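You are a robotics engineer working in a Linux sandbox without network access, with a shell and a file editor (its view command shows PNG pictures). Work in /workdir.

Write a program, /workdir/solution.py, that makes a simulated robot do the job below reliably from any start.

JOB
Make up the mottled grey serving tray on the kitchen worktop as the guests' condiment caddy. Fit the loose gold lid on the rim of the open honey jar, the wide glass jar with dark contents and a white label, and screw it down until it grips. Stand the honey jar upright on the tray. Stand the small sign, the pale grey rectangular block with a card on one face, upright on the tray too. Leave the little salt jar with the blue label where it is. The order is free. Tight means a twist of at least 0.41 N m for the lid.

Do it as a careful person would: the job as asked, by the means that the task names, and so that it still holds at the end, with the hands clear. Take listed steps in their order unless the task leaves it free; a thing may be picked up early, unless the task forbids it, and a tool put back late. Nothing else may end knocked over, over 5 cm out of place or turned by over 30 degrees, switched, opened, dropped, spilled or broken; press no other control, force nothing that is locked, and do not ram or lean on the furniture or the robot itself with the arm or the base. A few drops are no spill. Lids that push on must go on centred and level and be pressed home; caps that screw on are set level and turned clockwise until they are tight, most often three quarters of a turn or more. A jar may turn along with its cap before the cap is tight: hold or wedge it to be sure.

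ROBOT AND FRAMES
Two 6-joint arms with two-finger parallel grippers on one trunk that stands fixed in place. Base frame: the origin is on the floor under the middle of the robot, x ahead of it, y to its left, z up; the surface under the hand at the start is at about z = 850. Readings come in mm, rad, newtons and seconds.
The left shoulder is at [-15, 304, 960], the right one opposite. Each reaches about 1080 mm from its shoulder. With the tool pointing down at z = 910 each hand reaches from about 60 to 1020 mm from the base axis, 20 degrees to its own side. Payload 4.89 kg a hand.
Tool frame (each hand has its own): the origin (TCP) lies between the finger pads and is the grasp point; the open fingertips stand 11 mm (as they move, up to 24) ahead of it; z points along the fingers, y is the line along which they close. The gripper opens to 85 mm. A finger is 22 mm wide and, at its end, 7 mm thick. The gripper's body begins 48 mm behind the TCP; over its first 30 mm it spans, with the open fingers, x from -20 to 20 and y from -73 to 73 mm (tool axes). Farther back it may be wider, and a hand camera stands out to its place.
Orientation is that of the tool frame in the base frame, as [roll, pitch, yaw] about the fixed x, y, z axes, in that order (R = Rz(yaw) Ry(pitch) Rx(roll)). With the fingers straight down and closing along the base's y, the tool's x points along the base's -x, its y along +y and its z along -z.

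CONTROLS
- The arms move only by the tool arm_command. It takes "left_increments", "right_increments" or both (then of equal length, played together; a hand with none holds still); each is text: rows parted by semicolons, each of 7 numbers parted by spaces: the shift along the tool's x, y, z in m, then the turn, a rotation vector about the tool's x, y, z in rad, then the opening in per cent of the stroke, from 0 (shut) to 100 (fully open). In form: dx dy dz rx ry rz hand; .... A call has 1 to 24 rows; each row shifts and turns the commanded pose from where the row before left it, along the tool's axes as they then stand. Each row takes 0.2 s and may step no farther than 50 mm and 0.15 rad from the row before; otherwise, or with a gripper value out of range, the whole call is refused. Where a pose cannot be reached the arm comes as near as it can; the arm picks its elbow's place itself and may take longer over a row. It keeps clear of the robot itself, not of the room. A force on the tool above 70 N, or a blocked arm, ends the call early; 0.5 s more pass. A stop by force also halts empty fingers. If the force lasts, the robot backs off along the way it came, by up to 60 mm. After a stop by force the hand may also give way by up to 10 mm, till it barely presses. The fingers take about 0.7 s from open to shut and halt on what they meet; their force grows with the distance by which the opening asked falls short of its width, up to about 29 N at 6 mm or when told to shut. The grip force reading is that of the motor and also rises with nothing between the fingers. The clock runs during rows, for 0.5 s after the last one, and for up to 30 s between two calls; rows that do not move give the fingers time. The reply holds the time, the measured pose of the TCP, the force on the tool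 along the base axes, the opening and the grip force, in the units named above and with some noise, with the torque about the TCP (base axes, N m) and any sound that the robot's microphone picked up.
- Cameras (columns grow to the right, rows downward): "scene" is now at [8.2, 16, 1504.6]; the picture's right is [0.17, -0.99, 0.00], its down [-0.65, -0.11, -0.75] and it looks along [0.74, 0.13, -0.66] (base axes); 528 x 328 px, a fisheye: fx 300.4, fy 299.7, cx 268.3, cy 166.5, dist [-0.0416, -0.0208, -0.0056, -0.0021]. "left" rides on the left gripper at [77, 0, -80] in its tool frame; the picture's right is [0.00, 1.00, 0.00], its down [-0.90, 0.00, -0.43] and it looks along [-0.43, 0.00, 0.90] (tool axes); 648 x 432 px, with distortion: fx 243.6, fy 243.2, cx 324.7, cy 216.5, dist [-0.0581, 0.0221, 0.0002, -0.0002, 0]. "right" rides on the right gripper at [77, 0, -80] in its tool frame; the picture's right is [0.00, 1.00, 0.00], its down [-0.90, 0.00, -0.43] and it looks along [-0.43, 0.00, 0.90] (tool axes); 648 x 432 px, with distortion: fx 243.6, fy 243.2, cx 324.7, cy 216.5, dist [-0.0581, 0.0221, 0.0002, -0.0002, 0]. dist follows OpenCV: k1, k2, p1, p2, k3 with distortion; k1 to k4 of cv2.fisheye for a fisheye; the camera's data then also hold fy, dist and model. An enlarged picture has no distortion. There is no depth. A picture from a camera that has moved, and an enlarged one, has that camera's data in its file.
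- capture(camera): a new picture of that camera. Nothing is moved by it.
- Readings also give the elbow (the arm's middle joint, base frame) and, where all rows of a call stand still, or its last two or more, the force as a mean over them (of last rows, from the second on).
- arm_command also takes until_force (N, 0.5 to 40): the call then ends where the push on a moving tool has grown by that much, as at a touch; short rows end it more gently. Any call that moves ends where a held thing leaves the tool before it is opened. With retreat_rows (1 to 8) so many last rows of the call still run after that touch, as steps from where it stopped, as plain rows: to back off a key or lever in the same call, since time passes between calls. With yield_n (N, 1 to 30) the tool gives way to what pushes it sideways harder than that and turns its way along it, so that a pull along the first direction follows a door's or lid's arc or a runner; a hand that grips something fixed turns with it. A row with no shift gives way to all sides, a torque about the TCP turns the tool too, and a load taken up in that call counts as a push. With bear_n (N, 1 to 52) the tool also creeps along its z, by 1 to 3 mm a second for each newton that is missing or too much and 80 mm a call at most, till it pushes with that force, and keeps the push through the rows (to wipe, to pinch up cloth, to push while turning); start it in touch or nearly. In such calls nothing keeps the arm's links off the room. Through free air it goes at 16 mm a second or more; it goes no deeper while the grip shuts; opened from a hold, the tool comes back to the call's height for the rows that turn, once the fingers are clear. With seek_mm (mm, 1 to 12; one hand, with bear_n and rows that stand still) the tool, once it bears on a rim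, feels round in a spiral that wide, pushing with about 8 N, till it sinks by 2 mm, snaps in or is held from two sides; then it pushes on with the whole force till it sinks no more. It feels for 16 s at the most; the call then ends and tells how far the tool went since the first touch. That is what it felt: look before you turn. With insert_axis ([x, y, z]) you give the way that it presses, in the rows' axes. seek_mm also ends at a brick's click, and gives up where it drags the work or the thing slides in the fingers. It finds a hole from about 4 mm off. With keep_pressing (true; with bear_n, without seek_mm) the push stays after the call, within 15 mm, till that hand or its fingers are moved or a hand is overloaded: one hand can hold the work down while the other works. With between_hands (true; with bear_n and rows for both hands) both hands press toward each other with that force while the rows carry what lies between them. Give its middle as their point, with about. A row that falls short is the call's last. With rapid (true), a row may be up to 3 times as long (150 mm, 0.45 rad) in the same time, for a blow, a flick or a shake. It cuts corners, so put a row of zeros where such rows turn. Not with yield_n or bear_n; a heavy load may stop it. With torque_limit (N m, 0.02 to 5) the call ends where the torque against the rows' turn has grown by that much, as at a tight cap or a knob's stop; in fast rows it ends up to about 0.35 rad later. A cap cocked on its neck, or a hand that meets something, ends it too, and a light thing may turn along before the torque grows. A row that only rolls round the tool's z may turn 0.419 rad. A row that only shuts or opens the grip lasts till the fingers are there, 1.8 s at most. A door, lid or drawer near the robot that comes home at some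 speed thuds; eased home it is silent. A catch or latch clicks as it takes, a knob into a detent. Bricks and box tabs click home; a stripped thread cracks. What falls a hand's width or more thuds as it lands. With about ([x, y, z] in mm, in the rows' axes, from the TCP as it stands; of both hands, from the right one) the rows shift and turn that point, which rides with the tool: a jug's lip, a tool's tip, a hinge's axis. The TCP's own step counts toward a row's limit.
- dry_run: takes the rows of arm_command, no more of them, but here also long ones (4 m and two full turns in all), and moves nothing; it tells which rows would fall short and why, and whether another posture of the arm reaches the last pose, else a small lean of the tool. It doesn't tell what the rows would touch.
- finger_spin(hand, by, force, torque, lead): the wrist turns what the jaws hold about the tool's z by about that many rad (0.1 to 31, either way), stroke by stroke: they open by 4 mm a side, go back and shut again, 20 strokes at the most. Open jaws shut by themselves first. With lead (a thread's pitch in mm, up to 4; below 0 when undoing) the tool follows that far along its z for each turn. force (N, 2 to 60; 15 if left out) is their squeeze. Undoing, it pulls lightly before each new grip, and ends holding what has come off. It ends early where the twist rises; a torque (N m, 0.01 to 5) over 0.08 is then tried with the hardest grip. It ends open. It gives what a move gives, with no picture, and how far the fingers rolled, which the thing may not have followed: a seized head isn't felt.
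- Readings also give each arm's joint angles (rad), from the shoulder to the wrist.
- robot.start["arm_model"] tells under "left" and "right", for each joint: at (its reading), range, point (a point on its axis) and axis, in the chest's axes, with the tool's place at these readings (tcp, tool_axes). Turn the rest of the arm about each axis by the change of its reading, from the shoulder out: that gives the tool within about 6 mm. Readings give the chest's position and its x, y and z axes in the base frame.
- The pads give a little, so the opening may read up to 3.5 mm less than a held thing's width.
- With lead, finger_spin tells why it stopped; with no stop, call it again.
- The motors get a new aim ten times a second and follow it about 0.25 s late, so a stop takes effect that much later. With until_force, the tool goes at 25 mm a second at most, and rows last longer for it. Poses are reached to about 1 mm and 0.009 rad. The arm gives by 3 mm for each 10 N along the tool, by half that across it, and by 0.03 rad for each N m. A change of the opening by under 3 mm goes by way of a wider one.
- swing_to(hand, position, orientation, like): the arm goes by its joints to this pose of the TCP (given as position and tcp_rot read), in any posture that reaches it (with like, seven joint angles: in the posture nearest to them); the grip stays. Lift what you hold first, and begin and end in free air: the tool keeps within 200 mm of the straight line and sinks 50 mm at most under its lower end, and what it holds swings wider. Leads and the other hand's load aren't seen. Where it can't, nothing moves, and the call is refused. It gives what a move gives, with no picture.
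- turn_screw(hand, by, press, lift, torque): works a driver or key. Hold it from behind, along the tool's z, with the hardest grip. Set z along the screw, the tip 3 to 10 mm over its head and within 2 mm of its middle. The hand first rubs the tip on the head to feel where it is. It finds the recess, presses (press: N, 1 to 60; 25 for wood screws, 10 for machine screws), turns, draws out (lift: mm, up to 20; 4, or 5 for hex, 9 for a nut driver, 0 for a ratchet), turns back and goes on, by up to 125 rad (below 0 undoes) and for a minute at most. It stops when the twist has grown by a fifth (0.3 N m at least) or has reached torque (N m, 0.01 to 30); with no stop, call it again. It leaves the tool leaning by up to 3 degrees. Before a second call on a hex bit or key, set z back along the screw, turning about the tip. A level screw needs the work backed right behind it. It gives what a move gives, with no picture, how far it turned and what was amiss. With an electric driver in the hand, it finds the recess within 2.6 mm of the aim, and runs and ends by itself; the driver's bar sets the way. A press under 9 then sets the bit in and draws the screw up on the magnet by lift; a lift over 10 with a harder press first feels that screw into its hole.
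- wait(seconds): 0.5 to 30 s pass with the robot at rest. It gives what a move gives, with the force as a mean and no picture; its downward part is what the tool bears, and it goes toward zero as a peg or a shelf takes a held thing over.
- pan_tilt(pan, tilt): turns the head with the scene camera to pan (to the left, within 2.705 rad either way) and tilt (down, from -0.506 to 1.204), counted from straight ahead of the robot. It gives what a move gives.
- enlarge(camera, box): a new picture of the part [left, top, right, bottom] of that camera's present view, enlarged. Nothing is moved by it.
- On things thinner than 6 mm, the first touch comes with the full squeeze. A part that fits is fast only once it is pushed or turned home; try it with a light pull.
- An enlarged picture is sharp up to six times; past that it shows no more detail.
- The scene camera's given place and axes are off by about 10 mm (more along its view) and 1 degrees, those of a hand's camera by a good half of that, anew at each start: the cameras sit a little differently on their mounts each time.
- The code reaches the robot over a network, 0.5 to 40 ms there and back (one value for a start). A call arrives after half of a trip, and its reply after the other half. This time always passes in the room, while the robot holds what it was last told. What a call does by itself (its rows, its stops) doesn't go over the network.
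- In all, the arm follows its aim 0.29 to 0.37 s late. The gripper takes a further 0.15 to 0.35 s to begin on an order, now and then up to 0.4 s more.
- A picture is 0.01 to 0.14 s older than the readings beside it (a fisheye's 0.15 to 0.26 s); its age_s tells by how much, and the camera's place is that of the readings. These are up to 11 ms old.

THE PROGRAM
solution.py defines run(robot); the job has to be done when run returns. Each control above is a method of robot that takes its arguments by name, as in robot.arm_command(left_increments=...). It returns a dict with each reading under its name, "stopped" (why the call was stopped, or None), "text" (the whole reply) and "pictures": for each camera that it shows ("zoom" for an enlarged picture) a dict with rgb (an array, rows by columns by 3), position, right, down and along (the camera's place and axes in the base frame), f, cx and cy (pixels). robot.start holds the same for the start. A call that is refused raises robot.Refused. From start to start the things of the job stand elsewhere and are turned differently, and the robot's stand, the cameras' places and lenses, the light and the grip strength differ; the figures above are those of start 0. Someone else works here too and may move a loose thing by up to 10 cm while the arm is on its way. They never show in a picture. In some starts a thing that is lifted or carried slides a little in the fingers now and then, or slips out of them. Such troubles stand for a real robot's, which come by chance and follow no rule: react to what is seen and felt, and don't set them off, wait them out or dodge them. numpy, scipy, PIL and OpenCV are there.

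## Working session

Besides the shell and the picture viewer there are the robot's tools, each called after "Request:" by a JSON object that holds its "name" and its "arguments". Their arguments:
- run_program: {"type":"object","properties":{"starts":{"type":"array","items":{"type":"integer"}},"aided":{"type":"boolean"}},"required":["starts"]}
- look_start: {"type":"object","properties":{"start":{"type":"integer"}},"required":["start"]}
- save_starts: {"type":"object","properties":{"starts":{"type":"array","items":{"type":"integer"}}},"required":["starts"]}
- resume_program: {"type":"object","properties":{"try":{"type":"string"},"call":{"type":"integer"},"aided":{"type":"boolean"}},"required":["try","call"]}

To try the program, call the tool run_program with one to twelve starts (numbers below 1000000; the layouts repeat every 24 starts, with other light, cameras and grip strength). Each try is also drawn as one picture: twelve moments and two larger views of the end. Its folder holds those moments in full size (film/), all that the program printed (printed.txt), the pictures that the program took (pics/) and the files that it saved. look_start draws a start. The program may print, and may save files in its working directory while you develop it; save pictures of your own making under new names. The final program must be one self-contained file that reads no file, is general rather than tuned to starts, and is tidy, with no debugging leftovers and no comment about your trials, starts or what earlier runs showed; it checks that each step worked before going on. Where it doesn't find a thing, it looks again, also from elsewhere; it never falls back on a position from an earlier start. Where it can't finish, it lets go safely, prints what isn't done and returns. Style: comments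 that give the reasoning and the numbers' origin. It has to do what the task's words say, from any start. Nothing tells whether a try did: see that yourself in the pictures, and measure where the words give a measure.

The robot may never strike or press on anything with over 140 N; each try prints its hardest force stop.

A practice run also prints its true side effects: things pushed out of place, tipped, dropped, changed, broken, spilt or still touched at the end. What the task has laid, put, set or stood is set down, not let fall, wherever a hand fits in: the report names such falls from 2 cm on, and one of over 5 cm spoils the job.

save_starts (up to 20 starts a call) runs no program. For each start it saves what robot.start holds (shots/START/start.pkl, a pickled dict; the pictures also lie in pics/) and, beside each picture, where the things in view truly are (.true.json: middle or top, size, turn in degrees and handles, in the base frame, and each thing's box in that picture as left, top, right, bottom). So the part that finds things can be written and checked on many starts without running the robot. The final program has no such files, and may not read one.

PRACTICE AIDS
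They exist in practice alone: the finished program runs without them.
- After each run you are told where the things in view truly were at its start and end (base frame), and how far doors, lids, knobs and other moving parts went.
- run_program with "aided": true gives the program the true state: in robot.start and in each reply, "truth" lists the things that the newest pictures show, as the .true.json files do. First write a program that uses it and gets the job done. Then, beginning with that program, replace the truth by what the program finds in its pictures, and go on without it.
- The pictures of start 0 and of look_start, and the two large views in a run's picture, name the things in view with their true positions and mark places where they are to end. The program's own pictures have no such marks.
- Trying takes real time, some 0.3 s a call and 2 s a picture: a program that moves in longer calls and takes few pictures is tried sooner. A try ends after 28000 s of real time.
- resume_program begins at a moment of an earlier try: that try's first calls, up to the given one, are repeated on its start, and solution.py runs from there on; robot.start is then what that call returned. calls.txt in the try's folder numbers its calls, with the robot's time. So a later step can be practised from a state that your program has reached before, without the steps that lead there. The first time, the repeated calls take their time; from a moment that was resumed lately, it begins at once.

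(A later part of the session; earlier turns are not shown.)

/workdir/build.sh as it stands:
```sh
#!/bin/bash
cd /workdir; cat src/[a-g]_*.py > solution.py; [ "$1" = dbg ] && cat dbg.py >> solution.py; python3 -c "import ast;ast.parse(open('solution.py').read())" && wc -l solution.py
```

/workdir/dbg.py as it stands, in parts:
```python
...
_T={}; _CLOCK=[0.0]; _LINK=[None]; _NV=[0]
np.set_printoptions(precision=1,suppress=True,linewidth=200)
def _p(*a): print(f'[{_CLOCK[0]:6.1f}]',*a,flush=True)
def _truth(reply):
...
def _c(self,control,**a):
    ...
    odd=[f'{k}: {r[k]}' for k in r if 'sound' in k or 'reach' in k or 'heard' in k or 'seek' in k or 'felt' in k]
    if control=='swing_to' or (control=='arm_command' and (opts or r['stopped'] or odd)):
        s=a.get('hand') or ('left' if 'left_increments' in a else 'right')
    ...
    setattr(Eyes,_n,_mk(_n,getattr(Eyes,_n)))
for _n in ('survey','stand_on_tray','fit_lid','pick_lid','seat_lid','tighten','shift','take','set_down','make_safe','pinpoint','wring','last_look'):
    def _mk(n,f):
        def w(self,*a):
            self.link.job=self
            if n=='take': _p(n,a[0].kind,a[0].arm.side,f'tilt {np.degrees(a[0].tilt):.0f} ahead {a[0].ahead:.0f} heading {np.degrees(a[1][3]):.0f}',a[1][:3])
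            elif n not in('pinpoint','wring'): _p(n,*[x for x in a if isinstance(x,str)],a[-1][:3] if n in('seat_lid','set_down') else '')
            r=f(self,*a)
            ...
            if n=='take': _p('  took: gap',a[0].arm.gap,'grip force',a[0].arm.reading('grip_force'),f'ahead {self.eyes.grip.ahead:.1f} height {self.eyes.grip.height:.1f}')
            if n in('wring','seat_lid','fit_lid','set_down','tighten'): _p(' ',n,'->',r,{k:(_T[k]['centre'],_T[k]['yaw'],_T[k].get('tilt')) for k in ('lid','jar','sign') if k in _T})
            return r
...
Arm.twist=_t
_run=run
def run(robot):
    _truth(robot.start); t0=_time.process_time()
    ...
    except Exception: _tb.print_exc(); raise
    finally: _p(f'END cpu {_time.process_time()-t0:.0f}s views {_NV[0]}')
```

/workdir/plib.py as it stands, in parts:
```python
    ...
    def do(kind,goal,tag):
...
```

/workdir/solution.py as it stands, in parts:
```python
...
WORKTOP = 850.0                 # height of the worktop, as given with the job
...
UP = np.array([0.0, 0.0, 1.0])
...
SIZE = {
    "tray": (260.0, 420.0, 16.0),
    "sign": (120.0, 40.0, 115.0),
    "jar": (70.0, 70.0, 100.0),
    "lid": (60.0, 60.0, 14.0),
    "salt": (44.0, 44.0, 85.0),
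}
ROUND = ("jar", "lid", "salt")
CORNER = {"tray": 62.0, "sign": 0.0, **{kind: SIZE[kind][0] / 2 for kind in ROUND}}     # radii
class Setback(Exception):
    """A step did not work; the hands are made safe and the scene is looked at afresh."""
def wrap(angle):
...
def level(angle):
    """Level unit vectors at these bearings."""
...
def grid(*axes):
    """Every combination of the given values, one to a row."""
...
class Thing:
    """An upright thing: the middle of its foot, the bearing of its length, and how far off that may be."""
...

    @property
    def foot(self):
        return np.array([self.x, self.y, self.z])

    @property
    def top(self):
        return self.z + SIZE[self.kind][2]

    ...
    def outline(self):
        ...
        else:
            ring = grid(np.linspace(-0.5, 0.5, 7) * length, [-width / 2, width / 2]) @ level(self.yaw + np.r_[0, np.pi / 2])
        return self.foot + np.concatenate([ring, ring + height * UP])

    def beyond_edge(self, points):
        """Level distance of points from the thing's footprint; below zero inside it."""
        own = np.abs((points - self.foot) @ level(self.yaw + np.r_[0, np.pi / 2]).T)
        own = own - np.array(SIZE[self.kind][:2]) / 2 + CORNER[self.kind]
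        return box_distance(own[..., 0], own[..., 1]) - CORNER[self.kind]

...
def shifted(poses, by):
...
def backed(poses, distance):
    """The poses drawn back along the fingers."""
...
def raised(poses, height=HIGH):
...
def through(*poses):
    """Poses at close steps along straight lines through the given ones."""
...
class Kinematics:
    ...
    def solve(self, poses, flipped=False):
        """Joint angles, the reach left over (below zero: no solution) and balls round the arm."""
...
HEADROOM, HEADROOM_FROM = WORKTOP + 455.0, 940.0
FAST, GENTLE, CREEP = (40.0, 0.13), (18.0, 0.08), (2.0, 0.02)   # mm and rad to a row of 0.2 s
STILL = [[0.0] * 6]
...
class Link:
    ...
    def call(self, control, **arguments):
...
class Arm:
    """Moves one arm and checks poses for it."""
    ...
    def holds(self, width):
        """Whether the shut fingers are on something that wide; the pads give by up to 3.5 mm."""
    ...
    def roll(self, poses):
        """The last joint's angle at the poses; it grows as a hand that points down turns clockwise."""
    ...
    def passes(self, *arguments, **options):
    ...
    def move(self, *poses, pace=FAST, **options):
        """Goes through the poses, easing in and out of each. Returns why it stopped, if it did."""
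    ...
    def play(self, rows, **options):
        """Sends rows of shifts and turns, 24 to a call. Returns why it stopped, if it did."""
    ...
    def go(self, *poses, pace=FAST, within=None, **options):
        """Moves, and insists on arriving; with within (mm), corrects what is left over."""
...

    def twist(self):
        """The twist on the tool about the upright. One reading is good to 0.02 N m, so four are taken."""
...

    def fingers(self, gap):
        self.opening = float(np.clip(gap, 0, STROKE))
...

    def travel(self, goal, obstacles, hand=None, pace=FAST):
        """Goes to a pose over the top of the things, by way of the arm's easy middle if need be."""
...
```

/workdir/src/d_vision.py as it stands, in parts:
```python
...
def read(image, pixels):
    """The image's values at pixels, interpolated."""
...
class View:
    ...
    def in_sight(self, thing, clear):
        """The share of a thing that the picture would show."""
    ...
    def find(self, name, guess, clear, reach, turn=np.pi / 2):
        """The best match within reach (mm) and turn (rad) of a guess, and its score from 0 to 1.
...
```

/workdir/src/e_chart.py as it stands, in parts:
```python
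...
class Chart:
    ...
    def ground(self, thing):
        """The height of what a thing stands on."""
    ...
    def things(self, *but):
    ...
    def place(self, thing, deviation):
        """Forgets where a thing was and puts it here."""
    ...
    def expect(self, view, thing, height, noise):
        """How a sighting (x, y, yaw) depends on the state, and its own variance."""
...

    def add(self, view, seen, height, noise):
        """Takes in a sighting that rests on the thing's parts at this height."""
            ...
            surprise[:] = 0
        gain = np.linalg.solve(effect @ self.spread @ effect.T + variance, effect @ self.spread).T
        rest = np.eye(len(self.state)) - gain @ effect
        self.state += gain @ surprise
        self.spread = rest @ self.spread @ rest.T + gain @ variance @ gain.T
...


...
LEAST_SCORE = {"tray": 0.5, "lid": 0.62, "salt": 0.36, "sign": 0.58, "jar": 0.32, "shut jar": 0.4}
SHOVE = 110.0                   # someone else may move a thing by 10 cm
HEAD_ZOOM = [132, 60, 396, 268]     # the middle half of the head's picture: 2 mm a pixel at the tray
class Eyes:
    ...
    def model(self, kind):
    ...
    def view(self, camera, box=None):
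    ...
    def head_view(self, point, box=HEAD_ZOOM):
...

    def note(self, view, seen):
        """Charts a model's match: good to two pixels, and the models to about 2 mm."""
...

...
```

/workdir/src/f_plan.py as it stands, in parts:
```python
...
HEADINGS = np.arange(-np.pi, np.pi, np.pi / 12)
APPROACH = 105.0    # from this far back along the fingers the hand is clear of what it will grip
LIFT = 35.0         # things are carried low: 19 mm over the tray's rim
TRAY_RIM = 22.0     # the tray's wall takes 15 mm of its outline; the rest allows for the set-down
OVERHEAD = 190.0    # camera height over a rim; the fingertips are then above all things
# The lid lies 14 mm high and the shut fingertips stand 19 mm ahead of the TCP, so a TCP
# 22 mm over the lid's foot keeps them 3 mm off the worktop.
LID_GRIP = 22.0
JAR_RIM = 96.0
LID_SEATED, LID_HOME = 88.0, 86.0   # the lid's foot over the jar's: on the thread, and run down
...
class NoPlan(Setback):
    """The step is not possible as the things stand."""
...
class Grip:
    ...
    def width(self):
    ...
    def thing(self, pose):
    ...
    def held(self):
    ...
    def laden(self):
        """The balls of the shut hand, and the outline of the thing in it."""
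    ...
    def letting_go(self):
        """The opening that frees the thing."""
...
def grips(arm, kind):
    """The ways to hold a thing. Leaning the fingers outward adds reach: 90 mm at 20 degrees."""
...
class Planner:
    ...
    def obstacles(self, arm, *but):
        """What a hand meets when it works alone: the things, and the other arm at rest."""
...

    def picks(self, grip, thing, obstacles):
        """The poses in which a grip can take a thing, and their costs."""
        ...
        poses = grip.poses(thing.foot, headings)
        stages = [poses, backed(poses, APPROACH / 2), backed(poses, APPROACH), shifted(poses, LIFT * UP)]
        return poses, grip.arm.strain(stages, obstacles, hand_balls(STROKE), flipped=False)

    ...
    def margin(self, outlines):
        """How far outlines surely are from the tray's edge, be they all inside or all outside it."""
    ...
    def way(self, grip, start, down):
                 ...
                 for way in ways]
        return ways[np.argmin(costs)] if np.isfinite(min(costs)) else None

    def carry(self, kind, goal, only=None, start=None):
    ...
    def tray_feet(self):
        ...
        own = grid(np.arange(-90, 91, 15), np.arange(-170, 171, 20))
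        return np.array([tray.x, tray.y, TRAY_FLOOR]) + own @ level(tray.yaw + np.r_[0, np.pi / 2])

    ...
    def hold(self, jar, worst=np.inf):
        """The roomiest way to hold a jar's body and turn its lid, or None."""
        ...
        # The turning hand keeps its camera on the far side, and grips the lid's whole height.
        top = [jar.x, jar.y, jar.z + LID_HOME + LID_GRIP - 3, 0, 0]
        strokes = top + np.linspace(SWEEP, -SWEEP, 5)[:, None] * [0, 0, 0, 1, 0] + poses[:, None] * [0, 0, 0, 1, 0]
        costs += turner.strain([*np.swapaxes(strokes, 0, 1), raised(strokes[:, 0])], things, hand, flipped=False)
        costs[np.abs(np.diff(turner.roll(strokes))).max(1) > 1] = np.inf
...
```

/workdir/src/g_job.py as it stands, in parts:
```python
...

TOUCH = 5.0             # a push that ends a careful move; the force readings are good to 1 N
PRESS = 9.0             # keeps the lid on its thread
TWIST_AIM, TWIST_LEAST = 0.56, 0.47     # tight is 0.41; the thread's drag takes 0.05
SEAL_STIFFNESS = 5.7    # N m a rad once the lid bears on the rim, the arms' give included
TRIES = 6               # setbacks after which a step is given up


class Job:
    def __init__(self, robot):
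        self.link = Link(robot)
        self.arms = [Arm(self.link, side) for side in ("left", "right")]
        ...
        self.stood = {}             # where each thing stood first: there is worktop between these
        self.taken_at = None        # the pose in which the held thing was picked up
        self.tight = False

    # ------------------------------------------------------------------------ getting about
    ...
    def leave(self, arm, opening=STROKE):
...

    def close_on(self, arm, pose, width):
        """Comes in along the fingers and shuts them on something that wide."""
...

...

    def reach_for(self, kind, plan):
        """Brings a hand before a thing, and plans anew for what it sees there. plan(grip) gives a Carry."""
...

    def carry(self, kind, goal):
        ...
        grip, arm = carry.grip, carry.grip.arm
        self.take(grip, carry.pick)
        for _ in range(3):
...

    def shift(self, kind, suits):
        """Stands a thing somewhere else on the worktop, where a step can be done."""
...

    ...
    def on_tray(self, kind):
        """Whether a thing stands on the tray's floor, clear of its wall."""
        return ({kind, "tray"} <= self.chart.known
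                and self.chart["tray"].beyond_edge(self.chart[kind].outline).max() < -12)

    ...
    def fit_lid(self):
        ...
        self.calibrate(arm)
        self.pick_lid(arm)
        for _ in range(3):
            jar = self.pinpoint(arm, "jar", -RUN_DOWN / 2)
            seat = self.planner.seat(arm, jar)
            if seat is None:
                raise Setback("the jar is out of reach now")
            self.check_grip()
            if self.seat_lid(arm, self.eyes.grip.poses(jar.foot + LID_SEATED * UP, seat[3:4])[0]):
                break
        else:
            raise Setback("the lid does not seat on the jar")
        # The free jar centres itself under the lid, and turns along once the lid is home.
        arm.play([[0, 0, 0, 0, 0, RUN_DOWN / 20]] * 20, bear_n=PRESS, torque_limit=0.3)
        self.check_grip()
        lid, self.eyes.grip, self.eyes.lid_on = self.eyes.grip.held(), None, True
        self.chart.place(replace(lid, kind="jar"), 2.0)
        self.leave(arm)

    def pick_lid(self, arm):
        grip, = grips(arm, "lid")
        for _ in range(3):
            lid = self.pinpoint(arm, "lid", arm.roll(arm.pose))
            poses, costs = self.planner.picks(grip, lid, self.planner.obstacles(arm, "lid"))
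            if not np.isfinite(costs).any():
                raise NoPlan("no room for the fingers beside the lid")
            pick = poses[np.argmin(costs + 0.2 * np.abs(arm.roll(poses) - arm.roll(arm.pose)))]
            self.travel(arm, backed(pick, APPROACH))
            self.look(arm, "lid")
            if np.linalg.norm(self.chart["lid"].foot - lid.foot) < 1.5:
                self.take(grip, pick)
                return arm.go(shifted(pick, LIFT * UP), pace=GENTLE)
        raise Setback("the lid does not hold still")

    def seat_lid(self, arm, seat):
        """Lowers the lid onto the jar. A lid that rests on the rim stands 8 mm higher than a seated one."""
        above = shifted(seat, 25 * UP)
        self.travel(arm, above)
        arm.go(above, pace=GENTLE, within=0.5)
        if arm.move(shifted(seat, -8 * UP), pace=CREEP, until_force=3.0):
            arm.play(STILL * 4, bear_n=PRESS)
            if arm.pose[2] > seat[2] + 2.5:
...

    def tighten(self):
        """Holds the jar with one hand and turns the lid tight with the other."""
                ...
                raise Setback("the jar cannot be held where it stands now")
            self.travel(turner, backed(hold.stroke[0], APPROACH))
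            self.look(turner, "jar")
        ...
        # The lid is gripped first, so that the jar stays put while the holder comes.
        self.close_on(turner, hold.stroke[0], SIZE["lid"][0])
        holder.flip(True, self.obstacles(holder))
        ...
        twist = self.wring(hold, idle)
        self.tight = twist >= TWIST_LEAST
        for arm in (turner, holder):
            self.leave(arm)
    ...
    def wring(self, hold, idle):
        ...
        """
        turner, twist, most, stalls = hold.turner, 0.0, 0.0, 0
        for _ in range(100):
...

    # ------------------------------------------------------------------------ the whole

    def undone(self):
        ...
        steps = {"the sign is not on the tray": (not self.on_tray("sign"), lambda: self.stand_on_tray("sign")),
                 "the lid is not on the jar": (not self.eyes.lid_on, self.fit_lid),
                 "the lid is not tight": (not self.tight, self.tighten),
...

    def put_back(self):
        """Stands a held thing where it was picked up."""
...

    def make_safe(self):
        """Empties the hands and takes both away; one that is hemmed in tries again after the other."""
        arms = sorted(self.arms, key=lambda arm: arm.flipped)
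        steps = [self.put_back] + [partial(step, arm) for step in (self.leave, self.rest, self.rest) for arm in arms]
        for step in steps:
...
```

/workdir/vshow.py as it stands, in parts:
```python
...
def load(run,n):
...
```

View /tmp/m.png

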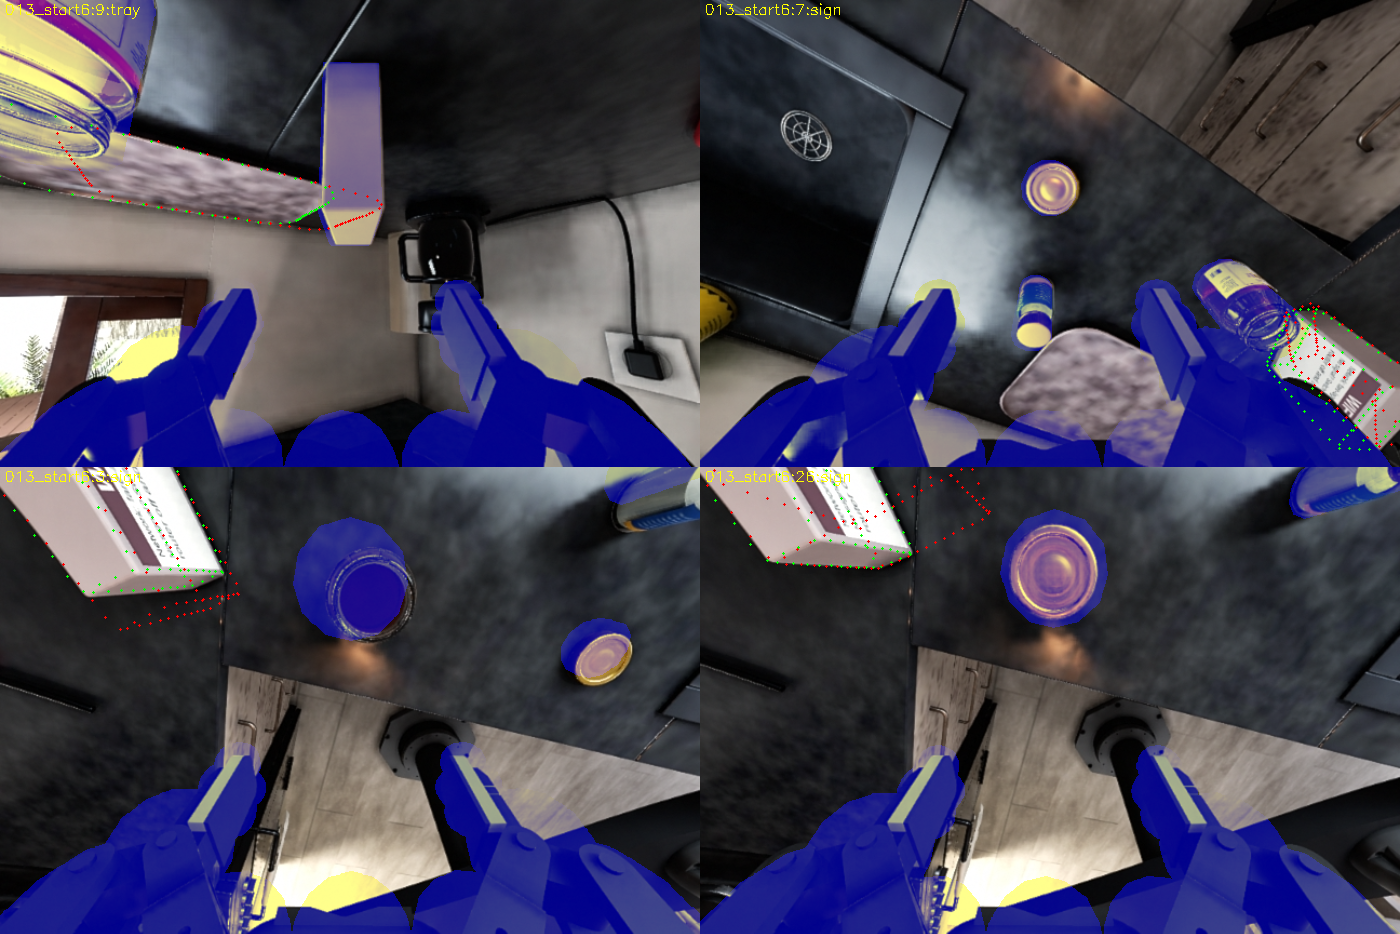

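```bash
cd /workdir && cat > ed.py <<'EOF'
def sub(path, old, new):
    s=open(path).read(); assert s.count(old)==1, (path, old, s.count(old)); open(path,'w').write(s.replace(old,new))
def between(path, start, end, new):
    s=open(path).read(); assert s.count(start)==1,(path,start,s.count(start)); a=s.index(start); b=s.index(end,a+1) if end else len(s)
    open(path,'w').write(s[:a]+new+s[b:])
A,B,C,D,E,F,G=['src/'+n+'.py' for n in 'a_head b_arm c_motion d_vision e_chart f_plan g_job'.split()]
EOF
python3 - <<'EOF'
from ed import *
sub(A,'''            ring = grid(np.linspace(-0.5, 0.5, 7) * length, [-width / 2, width / 2]) @ level(self.yaw + np.r_[0, np.pi / 2])
''','''            own = grid(np.linspace(-0.5, 0.5, 7), np.linspace(-0.5, 0.5, int(width / 60) + 2))
            ring = own[np.abs(own).max(1) == 0.5] * (length, width) @ self.sides
''')
sub(A,'''    @property
    def outline(self):''','''    @property
    def sides(self):
        """The directions of its length and width."""
        return level(self.yaw + np.r_[0, np.pi / 2])

    @property
    def outline(self):''')
sub(A,'''        own = np.abs((points - self.foot) @ level(self.yaw + np.r_[0, np.pi / 2]).T)
        own = own - np.array(SIZE[self.kind][:2]) / 2 + CORNER[self.kind]
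''','''        own = np.abs((points - self.foot) @ self.sides.T) - np.array(SIZE[self.kind][:2]) / 2 + CORNER[self.kind]
''')
sub(F,"own @ level(tray.yaw + np.r_[0, np.pi / 2])","own @ tray.sides")

# ---- chart
between(E,'    def add(self, view, seen, height, noise):','        gain = np.linalg.solve','''    def surprise(self, seen):
        difference = np.array([seen.x, seen.y, seen.yaw]) - self.state[self.THINGS[seen.kind]]
        return np.r_[difference[:2], 0.0 if seen.kind in ROUND else wrap(2 * difference[2]) / 2]

    def agrees(self, view, seen, height, noise):
        """Whether a sighting fits the thing's charted place."""
        effect, variance = self.expect(view, seen, height, noise)
        surprise = self.surprise(seen)
        return (seen.kind in self.known
                and surprise @ np.linalg.solve(effect @ self.spread @ effect.T + variance, surprise) < self.MOVED ** 2)

    def add(self, view, seen, height, noise):
        """Takes in a sighting that rests on the thing's parts at this height."""
        if not self.agrees(view, seen, height, noise):
            self.place(seen, 300.0)
        effect, variance = self.expect(view, seen, height, noise)
''')
sub(E,"self.state += gain @ surprise","self.state += gain @ self.surprise(seen)")
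between(E,'    def note(self, view, seen):',None,'''    def sighting(self, view, seen):
        """A model's match as the chart takes it: good to 1.5 pixels, and the models to about 2 mm."""
        pixel = np.linalg.norm(seen.foot - view.eye) / view.picture["f"]
        return view, seen, SIZE[seen.kind][2] * 0.7, 2.0 + 1.5 * pixel

    def follow(self, view):
        """Checks the charted things against a view. Returns the kinds that it shows."""
        shown = set()
        for old in self.chart.things():
            name, clear = self.model(old.kind), self.clear(view, old.kind)
            share = view.in_sight(old, clear)
            if share < PARTLY_SEEN:
                continue
            slack = self.chart.slack(view, old)
            seen, score = view.find(name, old, clear, slack, 0.2)
            if score < LEAST_SCORE[name] + 0.2 and share > WELL_SEEN:
                elsewhere, better = view.find(name, old, clear, slack + SHOVE)
                if better > score + 0.15:
                    seen, score = elsewhere, better
            # Right where a thing is expected, a chance match is unlikely and less will do.
            # A move is believed only of a thing in full view: a part of it may fit in several ways.
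            if self.chart.agrees(*self.sighting(view, seen)):
                believed = score >= 0.7 * LEAST_SCORE[name]
            else:
                believed = score >= LEAST_SCORE[name] and view.in_sight(seen, clear) > WELL_SEEN
            if believed:
                shown.add(old.kind)
                if score >= LEAST_SCORE[name]:
                    self.chart.add(*self.sighting(view, seen))
        if view.camera != "scene":
            self.seen_close |= shown
        return shown

    def discover(self, view, kinds):
        """Searches a view for things that are not on the chart; the small ones stand round the tray."""
        for kind in kinds:
            if kind == "lid" and "jar" in self.chart.known and self.lid_lies_on_jar(view):
                self.lid_on = True
                continue
            if kind == "tray":
                guess, reach = Thing(kind, 0.0, 0.0), FARTHEST
            else:
                guess, reach = replace(self.chart["tray"], kind=kind), 600.0
            seen, score = view.find(self.model(kind), guess, self.clear(view, kind), reach)
            if score >= LEAST_SCORE[self.model(kind)]:
                self.chart.add(*self.sighting(view, seen))
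                self.seen_close.discard(kind)

    def lid_lies_on_jar(self, view):
        """Whether a lid that has slipped out of the fingers has landed on the jar."""
        jar, clear = self.chart["jar"], self.clear(view, "jar")
        bare, shut = (view.find(name, jar, clear, self.chart.slack(view, jar) + 15)[1] for name in ("jar", "shut jar"))
        return shut > max(bare, LEAST_SCORE["shut jar"])


''')
sub(E,'SHOVE = 110.0 ','''PARTLY_SEEN, WELL_SEEN = 0.45, 0.7      # shares of a thing's outline that a view shows
SHOVE = 110.0 ''')

# ---- planner
between(F,'APPROACH = 105.0','TRAY_RIM','''APPROACH = 105.0    # from this far back along the fingers the hand is clear of what it will grip
LID_APPROACH = 65.0     # the same over the flat lid, where the arm's reach is scarce
# Things are carried just off the worktop, and as little over the tray's rim: one that
# slips then stays upright between the fingers.
LOW = 12.0
LIFT = SIZE["tray"][2] + LOW
''')
between(F,'# The lid lies 14 mm high','JAR_RIM','''# The lid lies 14 mm high and the shut fingertips stand 19 mm ahead of the TCP, so a TCP
# 21 mm over the lid's foot keeps them 2 mm off the worktop.
LID_GRIP = 21.0
''')
sub(F,"jar.z + LID_HOME + LID_GRIP - 3,","jar.z + LID_HOME + LID_GRIP - 2,")
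sub(F,"raised(strokes[:, 0])]","backed(strokes[:, 0], LID_APPROACH)]")
sub(F,'''        return ways[np.argmin(costs)] if np.isfinite(min(costs)) else None
''','''        return self.lowered(grip, ways[np.argmin(costs)]) if np.isfinite(min(costs)) else None

    def lowered(self, grip, way):
        """The way with its first part, up to where the thing nears the tray, closer to the worktop."""
        tray, drop, low = self.chart["tray"], (LOW - LIFT) * UP, []
        for k, (a, b) in enumerate(zip(way, way[1:])):
            path = through(a, b)
            near = [tray.beyond_edge(grip.thing(pose).outline).min() < tray.error + 25 for pose in path]
            low.append(shifted(a, drop))
            if any(near):
                rise = path[np.argmax(near)]
                return way if near[0] else low + [shifted(rise, drop), rise] + way[k + 1:]
        return low + [shifted(way[-1], drop)]
''')

# ---- motion
sub(C,"FAST, GENTLE, CREEP = (40.0, 0.13), (18.0, 0.08), (2.0, 0.02)   # mm and rad to a row of 0.2 s",
"""# Paces, in mm and rad to a row of 0.2 s. SLOW is the most at which a touch can end a move.
FAST, GENTLE, SLOW, CREEP = (40.0, 0.13), (18.0, 0.08), (5.0, 0.04), (2.0, 0.02)""")
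sub(C,'''    def fingers(self, gap):''','''    def load(self):
        """The weight that the tool bears, good to 0.25 N."""
        return -self.link.call("wait", seconds=0.5)[f"{self.side}_mean force"][2]

    def fingers(self, gap):''')

# ---- job
between(G,'TOUCH = 5.0','class Job','''TOUCH = 5.0             # a push that ends a careful move; the force readings are good to 1 N
NUDGE = 2.0             # ends a carry: less than it takes to shove the tray
PRESS = 9.0             # keeps the lid on its thread
THREAD_SINK = 1.5       # the thread draws the lid down by 2.8 mm; half of that shows that it has caught
TWIST_AIM, TWIST_LEAST = 0.56, 0.47     # tight is 0.41; the thread's drag takes 0.05
SEAL_STIFFNESS = 3.0    # N m a rad at the most, once the lid bears on the rim
TRIES = 6               # setbacks after which a step is given up


''')
sub(G,'''        self.taken_at = None        # the pose in which the held thing was picked up
        self.tight = False
''','''        self.refuge = None          # the last pose under which the held thing could be stood
        self.threaded = self.tight = False
''')
between(G,'    def close_on(self','    def reach_for','''    def close_on(self, arm, pose, width, approach=APPROACH):
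        """Comes in along the fingers and shuts them on something that wide."""
        arm.go(backed(pose, approach), pace=GENTLE, within=1.5)
        if arm.move(pose, pace=SLOW, until_force=TOUCH):
            raise Setback(f"the {arm.side} hand met something on its way in")
        if np.linalg.norm(arm.pose[:3] - pose[:3]) > 0.8:
            arm.go(pose, pace=CREEP)
        arm.fingers(0)
        if not arm.holds(width):
            raise Setback(f"the {arm.side} fingers shut to {arm.gap:.0f} mm, not {width:.0f}")

    def take(self, grip, thing, pose, approach=APPROACH):
        self.eyes.seen_close.discard(grip.kind)
        self.close_on(grip.arm, pose, grip.width, approach)
        # The fingers centre the thing between them; along the pads it stays where it stood.
        self.refuge = grip.arm.pose
        offset = self.refuge[:3] - thing.foot
        self.eyes.grip = replace(grip, height=offset[2], ahead=offset @ level(self.refuge[3]))
        self.chart.known.discard(grip.kind)

    def check_grip(self):
        grip = self.eyes.grip
        if not grip.arm.holds(grip.width):
            raise Setback(f"the {grip.kind} has slipped out of the fingers")

    def over_flat(self):
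        """Whether the held thing could be stood right where it is."""
        return self.planner.margin(self.eyes.grip.held().outline) > 8

    def convey(self, way, idle):
        """Carries the held thing along a way in short legs, feeling for its weight after each."""
        grip, arm = self.eyes.grip, self.eyes.grip.arm
        arm.go(way[0], pace=GENTLE)
        for a, b in zip(way, way[1:]):
            for pose in np.linspace(a, b, int(np.linalg.norm(b[:3] - a[:3]) / 110) + 2)[1:]:
                stopped = arm.move(pose, pace=SLOW, until_force=NUDGE)
                self.check_grip()
                if stopped or np.linalg.norm(arm.pose[:3] - pose[:3]) > 8:
                    raise Setback(f"the {grip.kind} was held up on its way")
                if arm.load() - idle < WEIGHT[grip.kind] / 2:
                    raise Setback(f"the {grip.kind} has sunk in the fingers")
                if self.over_flat():
                    self.refuge = arm.pose

    def touch_down(self):
        """Lowers the held thing until it stands, and returns the height at which it does."""
        grip, arm = self.eyes.grip, self.eyes.grip.arm
        if not arm.move(shifted(arm.pose, (WORKTOP - 8 - grip.held().z) * UP), pace=CREEP, until_force=TOUCH):
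            raise Setback(f"nothing took the weight of the {grip.kind}")
        return grip.held().z

    def let_go(self):
        grip, self.eyes.grip = self.eyes.grip, None
        if grip.kind != "lid":      # the lid may lie on the jar, so it is searched for anew
            self.chart.place(grip.held(), 4.0)
        self.leave(grip.arm, grip.letting_go())

''')
between(G,'        self.take(grip, carry.pick)','    def shift(','''        idle = arm.load()
        self.take(grip, self.chart[kind], carry.pick)
        for _ in range(3):
            self.convey(carry.way, idle)
            self.eyes.follow(self.eyes.view(arm.side))
            self.eyes.follow(self.eyes.head_view(carry.down[:3]))
            self.check_grip()
            standing = grip.thing(carry.down)
            if (self.planner.margin(standing.outline) > TRAY_RIM - 6 and self.chart.ground(standing) == round(standing.z)
                    and arm.passes([arm.pose, carry.down], self.obstacles(arm), grip.laden())):
                break
            carry = self.planner.carry(kind, goal(), grip, arm.pose)
        else:
            raise Setback(f"the place for the {kind} does not stay free")
        self.touch_down()
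        self.let_go()
        self.look(arm, kind)

''')
sub(G,'''        return ({kind, "tray"} <= self.chart.known
''','''        return ({kind, "tray"} <= self.chart.known and kind in self.eyes.seen_close
''')
between(G,'''        self.pick_lid(arm)
''','    def tighten(self):','''        self.pick_lid(arm)
        for _ in range(3):
            jar = self.pinpoint(arm, "jar", -RUN_DOWN / 2)
            seat = self.planner.seat(arm, jar)
            if seat is None:
                raise Setback("the jar is out of reach now")
            self.check_grip()
            if self.screw_on(arm, self.eyes.grip.poses(jar.foot + LID_SEATED * UP, seat[3:4])[0]):
                break
        else:
            raise Setback("the lid does not catch on the jar")
        self.chart.place(replace(self.eyes.grip.held(), kind="jar"), 2.0)
        self.eyes.grip = None
        self.eyes.lid_on = self.threaded = True
        self.leave(arm)

    def pick_lid(self, arm):
        """Takes the lid from the worktop or, where it has fallen there, from the jar."""
        grip, = grips(arm, "lid")
        kind, lying = ("jar", LID_SEATED) if self.eyes.lid_on else ("lid", 0.0)
        for _ in range(3):
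            # With the wrist wound back already, the lid is in the air for a shorter time.
            seen = self.pinpoint(arm, kind, -RUN_DOWN / 2)
            lid = replace(seen, kind="lid", z=seen.z + lying)
            poses, costs = self.planner.picks(grip, lid, self.planner.obstacles(arm, kind), LID_APPROACH)
            if not np.isfinite(costs).any():
                raise NoPlan("no room for the fingers beside the lid")
            pick = poses[np.argmin(costs + 0.3 * np.abs(arm.roll(poses) - arm.roll(arm.pose)))]
            self.travel(arm, backed(pick, LID_APPROACH))
            self.look(arm, kind)
            if np.linalg.norm(self.chart[kind].foot - seen.foot) < 1.5:
                self.take(grip, lid, pick, LID_APPROACH)
                self.eyes.lid_on = False
                return arm.go(shifted(pick, LIFT * UP), pace=GENTLE)
        raise Setback("the lid does not hold still")

    def screw_on(self, arm, seat):
        """Lowers the lid onto the jar and turns it. Returns whether the thread drew it down."""
        above = shifted(seat, 22 * UP)
        self.travel(arm, above)
        arm.go(above, pace=GENTLE, within=0.8)
        stopped = arm.move(shifted(seat, -8 * UP), pace=CREEP, until_force=3.0)
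        self.check_grip()
        if stopped:
            arm.play(STILL * 4, bear_n=PRESS)
            # The hand stands higher if the lid rests on the rim, or has slid in the fingers.
            if arm.pose[2] > seat[2] + 2.5:
                arm.play(STILL * 4, bear_n=PRESS, seek_mm=4)
            seated = arm.pose
            # The free jar centres itself under the lid, and turns along once the lid is home.
            arm.spin(RUN_DOWN, bear_n=PRESS, torque_limit=0.3)
            self.check_grip()
            if seated[2] - arm.pose[2] > THREAD_SINK:
                return True
            # Turning back frees a lid that has gone on askew.
            arm.spin(arm.roll(seated) - arm.roll(arm.pose), bear_n=PRESS)
        arm.move(shifted(arm.pose, 50 * UP), pace=GENTLE)
        return False

''')
sub(G,"self.travel(turner, backed(hold.stroke[0], APPROACH))","self.travel(turner, backed(hold.stroke[0], LID_APPROACH))")
sub(G,'self.close_on(turner, hold.stroke[0], SIZE["lid"][0])','self.close_on(turner, hold.stroke[0], SIZE["lid"][0], LID_APPROACH)')
sub(G,'''        self.tight = twist >= TWIST_LEAST
''','''        self.threaded, self.tight = twist > 0.2, twist >= TWIST_LEAST
''')
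between(G,'        turner, twist, most, stalls =','    # ------------------------------------------------------------------------ the whole','''        turner, twist, most, turned, in_vain = hold.turner, 0.0, 0.0, 0.0, 0.0
        # After 0.5 rad without a gain, the lid is sliding in the fingers.
        while twist < TWIST_AIM and in_vain < 0.5 and turned < RUN_DOWN + 1:
            if wrap(turner.pose[3] - hold.stroke[1, 3]) < 0:
                turner.fingers(SIZE["lid"][0] + 12)
                turner.go(hold.stroke[0], pace=GENTLE, within=1.0)
                turner.fingers(0)
            step = np.clip((TWIST_AIM + 0.03 - twist) / SEAL_STIFFNESS, 0.03, 0.09)
            turner.spin(step)
            if not (turner.holds(SIZE["lid"][0]) and hold.holder.holds(SIZE["jar"][0])):
                raise Setback("a hand lost its grip while tightening")
            twist = turner.twist() - idle
            in_vain = in_vain + step if 0.2 < most and twist < most + 0.01 else 0.0
            most, turned = max(most, twist), turned + step
        return most

''')
sub(G,"(not self.eyes.lid_on, self.fit_lid)","(not self.threaded, self.fit_lid)")
between(G,'    def put_back(self):','    def make_safe','''    def put_down(self):
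        """Stands what a hand still holds on the nearest flat place."""
        grip = self.eyes.grip
        if grip is None:
            return
        arm = grip.arm
        if arm.gap < 5:
            # What has fallen may stand right beside the fingers, so they stay shut until they are clear.
            self.eyes.grip = None
            return self.leave(arm, 0.0)
        if grip.kind == "lid":
            self.travel(arm, shifted(self.refuge, LIFT * UP))
        elif not self.over_flat():
            clear = shifted(arm.pose, LIFT * UP)
            arm.go(clear, np.r_[self.refuge[:2], clear[2], self.refuge[3:]], pace=GENTLE)
        self.touch_down()
        self.let_go()

''')
sub(G,"[self.put_back]","[self.put_down]")
sub(C,'''    def twist(self):''','''    def spin(self, angle, **options):
        """Turns the tool about its own axis; clockwise, seen from above, for a hand that points down."""
        rows = int(abs(angle) / 0.27) + 1
        return self.play([[0, 0, 0, 0, 0, angle / rows]] * rows, **options)

    def twist(self):''')
sub(F,"def picks(self, grip, thing, obstacles):","def picks(self, grip, thing, obstacles, approach=APPROACH):")
sub(F,"stages = [poses, backed(poses, APPROACH / 2), backed(poses, APPROACH), shifted(poses, LIFT * UP)]","stages = [poses, backed(poses, approach / 2), backed(poses, approach), shifted(poses, LIFT * UP)]")
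sub(A,'ROUND = ("jar"','''WEIGHT = {"jar": 4.8, "sign": 1.5}      # as the wrist feels them
ROUND = ("jar"''')

# ---- shim
sub('dbg.py',"def _p(*a): print(f'[{_CLOCK[0]:6.1f}]',*a,flush=True)","""_LOG=open('log.txt','w'); _print=print
def _p(*a): _print(f'[{_CLOCK[0]:6.1f}]',*a,flush=True,file=_LOG)
def print(*a): _p(*a); _print(f'[{_CLOCK[0]:.0f}]',*[str(x)[:110] for x in a])""")
sub('dbg.py',"'pick_lid','seat_lid','tighten','shift','take','set_down',","'pick_lid','screw_on','tighten','shift','take','touch_down','put_down',")
sub('dbg.py',"heading {np.degrees(a[1][3]):.0f}',a[1][:3])","heading {np.degrees(a[2][3]):.0f}',a[2][:3])")
sub('dbg.py',"if n in('seat_lid','set_down') else ''","if n in('screw_on',) else ''")
sub('dbg.py',"if n in('wring','seat_lid','fit_lid','set_down','tighten'):","if n=='wring': _T['wring']=r\n            if n in('wring','screw_on','touch_down','tighten'):")
sub('dbg.py',"_run=run\n","""_ld=Arm.load
def _l(self):
    r=_ld(self); _p(f'   load {r:.2f}'); return r
Arm.load=_l
def _verdict():
    try:
        t=_T['tray']; tray=Thing('tray',*t['centre'][:2],850,np.radians(t['yaw'])); out=[]
        for k in ('jar','sign'):
            t=_T[k]; m=-tray.beyond_edge(Thing(k,*t['centre'][:2],850,np.radians(t['yaw'])).outline).max()
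            out.append(f"{k}: margin {m:.0f} foot {t['foot_top_z'][0]} tilt {t['tilt']}")
        out.append(f"lid over jar {_T['lid']['centre'][2]-_T['jar']['centre'][2]} tilt {_T['lid']['tilt']}")
        return '; '.join(out)
    except KeyError: return ''
_run=run
""")
sub('dbg.py',"finally: _p(f'END cpu {_time.process_time()-t0:.0f}s views {_NV[0]}')","finally: _p(_verdict()); _print(f'cpu {_time.process_time()-t0:.0f}s views {_NV[0]} twist {_T.get(\"wring\",0):.2f}',_verdict())")
sub('dbg.py',"if control=='swing_to' or (control=='arm_command' and (opts or","if control=='swing_to' or (control=='arm_command' and (set(opts)-{'until_force'} or")
EOF
./build.sh dbg; python3 -m pyflakes solution.py 2>/dev/null | head; grep -n "LIFT\|\.way" plib.py | head
```

```text
1769 solution.py
24:    return f"{c.grip.arm.side[0]} t{np.degrees(c.grip.tilt):.0f} a{c.grip.ahead:.0f} w{len(c.way)} turn{np.degrees(c.way[-1][3]-c.way[0][3]):.0f}"
```

Request:
{"name": "run_program", "arguments": {"starts": [6,16,21,2], "aided": true}}

```text
start 6: the program ran to its end; ended at 351 s after 189 calls; force stops 0; side effects: none; picture: runs/016_start6/film.png
truly, at the start (base frame, mm): breakfast honey jar middle [834.0, -68.0, 898.0], turned -137.0 degrees; serving tray middle [1069.0, -229.0, 858.0], turned -47.0 degrees; wifi sign middle [981.0, 47.0, 907.0], turned -12.0 degrees; lid middle [651.0, -254.0, 857.0], turned -45.0 degrees; salt jar middle [779.0, -309.0, 892.0], turned -45.0 degrees
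truly, at the end (base frame, mm): breakfast honey jar middle [1011.0, -323.0, 902.0], turned 161.0 degrees; serving tray middle [1069.0, -229.0, 858.0], turned -47.0 degrees; wifi sign middle [1050.0, -248.0, 911.0], turned -30.0 degrees; kitchen tap spout middle [467.0, -883.0, 1146.0], turned to 0.0 degrees (shut 0.0, open 60.0); lid middle [612.0, -852.0, 1019.0], turned -115.0 degrees; washing-up liquid bottle middle [612.0, -852.0, 940.0], turned -115.0 degrees; scouring paste tub middle [681.0, -773.0, 899.0], turned -115.0 degrees; back right burner knob middle [361.0, 538.0, 760.0], turned to 0.0 degrees (shut 0.0, open 160.0); front right burner knob middle [403.0, 495.0, 760.0], turned to 0.0 degrees (shut 0.0, open 160.0); back left burner knob middle [318.0, 580.0, 760.0], turned to 0.0 degrees (shut 0.0, open 160.0); kitchen tap lever middle [488.0, -989.0, 925.0], turned to -0.0 degrees (shut 0.0, open 40.0); oven dial middle [191.0, 707.0, 760.0], turned to 0.0 degrees (shut 0.0, open 190.0)
truly, parts that move: back right burner knob turns from 0 (shut) to 160 (open) degrees: 0 at the start, 0 to 0 on the way, 0 at the end; back left burner knob turns from 0 (shut) to 160 (open) degrees: 0 at the start, 0 to 0 on the way, 0 at the end; front right burner knob turns from 0 (shut) to 160 (open) degrees: 0 at the start, 0 to 0 on the way, 0 at the end; front left burner knob turns from 0 (shut) to 160 (open) degrees: 0 at the start, 0 to 0 on the way, 0 at the end; oven timer turns from 0 (shut) to 200 (open) degrees: 0 at the start, 0 to 0 on the way, 0 at the end; oven dial turns from 0 (shut) to 190 (open) degrees: 0 at the start, 0 to 0 on the way, 0 at the end; kitchen tap spout turns from 0 (shut) to 60 (open) degrees: 0 at the start, 0 to 0 on the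 way, 0 at the end; kitchen tap lever turns from 0 (shut) to 40 (open) degrees: -0 at the start, -0 to -0 on the way, -0 at the end
[351] Done.
cpu 20s views 23 twist 0.62 jar: margin 67 foot 854.0 tilt 0; sign: margin 66 foot 854.0 tilt 0; lid over jar 45.0 tilt 0

start 16: the program ran to its end; ended at 752 s after 534 calls; force stops 0; side effects: breakfast honey/cap on the floor; picture: runs/016_start16/film.png
truly, at the start (base frame, mm): breakfast honey jar middle [694.0, 412.0, 898.0], turned -65.0 degrees; serving tray middle [896.0, 480.0, 858.0], turned 3.0 degrees; wifi sign middle [606.0, 566.0, 907.0], turned 59.0 degrees
truly, at the end (base frame, mm): breakfast honey jar middle [857.0, 370.0, 902.0], turned -64.0 degrees; serving tray middle [896.0, 480.0, 858.0], turned 3.0 degrees; wifi sign middle [881.0, 510.0, 911.0], turned 45.0 degrees
truly, parts that move: lighter trigger slides from 0 (shut) to 3 (open) mm: -0 at the start, -0 to -0 on the way, -0 at the end; pan cupboard door turns from 0 (shut) to 88 (open) degrees: 0 at the start, 0 to 0 on the way, 0 at the end; coffee maker lid turns from 0 (shut) to 85 (open) degrees: -0 at the start, -0 to -0 on the way, -0 at the end
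[133] Setback: the left hand stopped 183 mm short: stopped in row 4 (left hand): the held thing left the tool; the c
[170] Setback: the lid has not been found.
[204] Setback: the lid has not been found.
[239] Setback: the lid has not been found.
[273] Setback: the lid has not been found.
[306] Setback: the lid has not been found.
[361] Setback: the left fingers shut to 53 mm, not 60.
[424] Setback: the left fingers shut to 53 mm, not 60.
[483] Setback: the left fingers shut to 53 mm, not 60.
[543] Setback: the left fingers shut to 53 mm, not 60.
[602] Setback: the left fingers shut to 53 mm, not 60.
[661] Setback: the left fingers shut to 53 mm, not 60.
[752] Not done: the lid is not on the jar; the lid is not tight.
cpu 113s views 140 twist 0.00 jar: margin 50 foot 854.0 tilt 0; sign: margin 59 foot 854.0 tilt 0; lid over jar 70.0 tilt 26

start 21: the program ran to its end; ended at 300 s after 172 calls; force stops 0; side effects: none; picture: runs/016_start21/film.png
truly, at the start (base frame, mm): breakfast honey jar middle [604.0, 360.0, 898.0], turned -127.0 degrees; serving tray middle [874.0, 493.0, 858.0], turned 7.0 degrees; wifi sign middle [598.0, 476.0, 907.0], turned -14.0 degrees; lid middle [590.0, 230.0, 857.0], turned 0.0 degrees
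truly, at the end (base frame, mm): breakfast honey jar middle [843.0, 379.0, 902.0], turned 179.0 degrees; serving tray middle [874.0, 493.0, 858.0], turned 7.0 degrees; wifi sign middle [859.0, 464.0, 911.0], turned -15.0 degrees
truly, parts that move: lighter trigger slides from 0 (shut) to 3 (open) mm: -0 at the start, -0 to -0 on the way, -0 at the end; pan cupboard door turns from 0 (shut) to 88 (open) degrees: 0 at the start, 0 to 0 on the way, 0 at the end; kitchen tap spout turns from 0 (shut) to 60 (open) degrees: 0 at the start, 0 to 0 on the way, 0 at the end; kitchen tap lever turns from 0 (shut) to 40 (open) degrees: -0 at the start, -0 to -0 on the way, -0 at the end
[300] Done.
cpu 35s views 21 twist 0.58 jar: margin 51 foot 854.0 tilt 0; sign: margin 48 foot 854.0 tilt 0; lid over jar 45.0 tilt 0

start 2: the program ran to its end; ended at 783 s after 543 calls; force stops 0; side effects: none; picture: runs/016_start2/film.png
truly, at the start (base frame, mm): breakfast honey jar middle [858.0, -177.0, 898.0], turned -36.0 degrees; serving tray middle [1072.0, -257.0, 858.0], turned 128.0 degrees; wifi sign middle [916.0, -23.0, 907.0], turned -107.0 degrees; lid middle [651.0, -325.0, 857.0], turned -45.0 degrees; salt jar middle [783.0, -376.0, 892.0], turned -45.0 degrees
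truly, at the end (base frame, mm): breakfast honey jar middle [996.0, -373.0, 902.0], turned 23.0 degrees; serving tray middle [1072.0, -257.0, 858.0], turned 128.0 degrees; wifi sign middle [1021.0, -242.0, 911.0], turned -135.0 degrees; back left burner knob middle [318.0, 509.0, 760.0], turned to 0.0 degrees (shut 0.0, open 160.0); lid middle [612.0, -923.0, 1019.0], turned -115.0 degrees; back right burner knob middle [361.0, 467.0, 760.0], turned to 0.0 degrees (shut 0.0, open 160.0); kitchen tap spout middle [466.0, -954.0, 1146.0], turned to 0.0 degrees (shut 0.0, open 60.0); scouring paste tub middle [681.0, -844.0, 899.0], turned -115.0 degrees; front right burner knob middle [403.0, 424.0, 760.0], turned to 0.0 degrees (shut 0.0, open 160.0); washing-up liquid bottle middle [612.0, -923.0, 940.0], turned -115.0 degrees; glass hob lid middle [672.0, 927.0, 1175.0], turned to 90.0 degrees (shut 0.0, open 90.0); salt jar middle [783.0, -376.0, 892.0], turned -45.0 degrees
truly, parts that move: back left burner knob turns from 0 (shut) to 160 (open) degrees: 0 at the start, 0 to 0 on the way, 0 at the end; back right burner knob turns from 0 (shut) to 160 (open) degrees: 0 at the start, 0 to 0 on the way, 0 at the end; front left burner knob turns from 0 (shut) to 160 (open) degrees: 0 at the start, 0 to 0 on the way, 0 at the end; front right burner knob turns from 0 (shut) to 160 (open) degrees: 0 at the start, 0 to 0 on the way, 0 at the end; oven timer turns from 0 (shut) to 200 (open) degrees: 0 at the start, 0 to 0 on the way, 0 at the end; oven dial turns from 0 (shut) to 190 (open) degrees: 0 at the start, 0 to 0 on the way, 0 at the end; glass hob lid turns from 0 (shut) to 90 (open) degrees: 90 at the start, 90 to 90 on the way, 90 at the end; kitchen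 tap spout turns from 0 (shut) to 60 (open) degrees: 0 at the start, 0 to 0 on the way, 0 at the end
[186] Setback: the lid does not catch on the jar.
[699] Setback: the jar was held up on its way.
[783] Done.
cpu 29s views 31 twist 0.62 jar: margin 44 foot 854.0 tilt 0; sign: margin 60 foot 854.0 tilt 0; lid over jar 45.0 tilt 0
```

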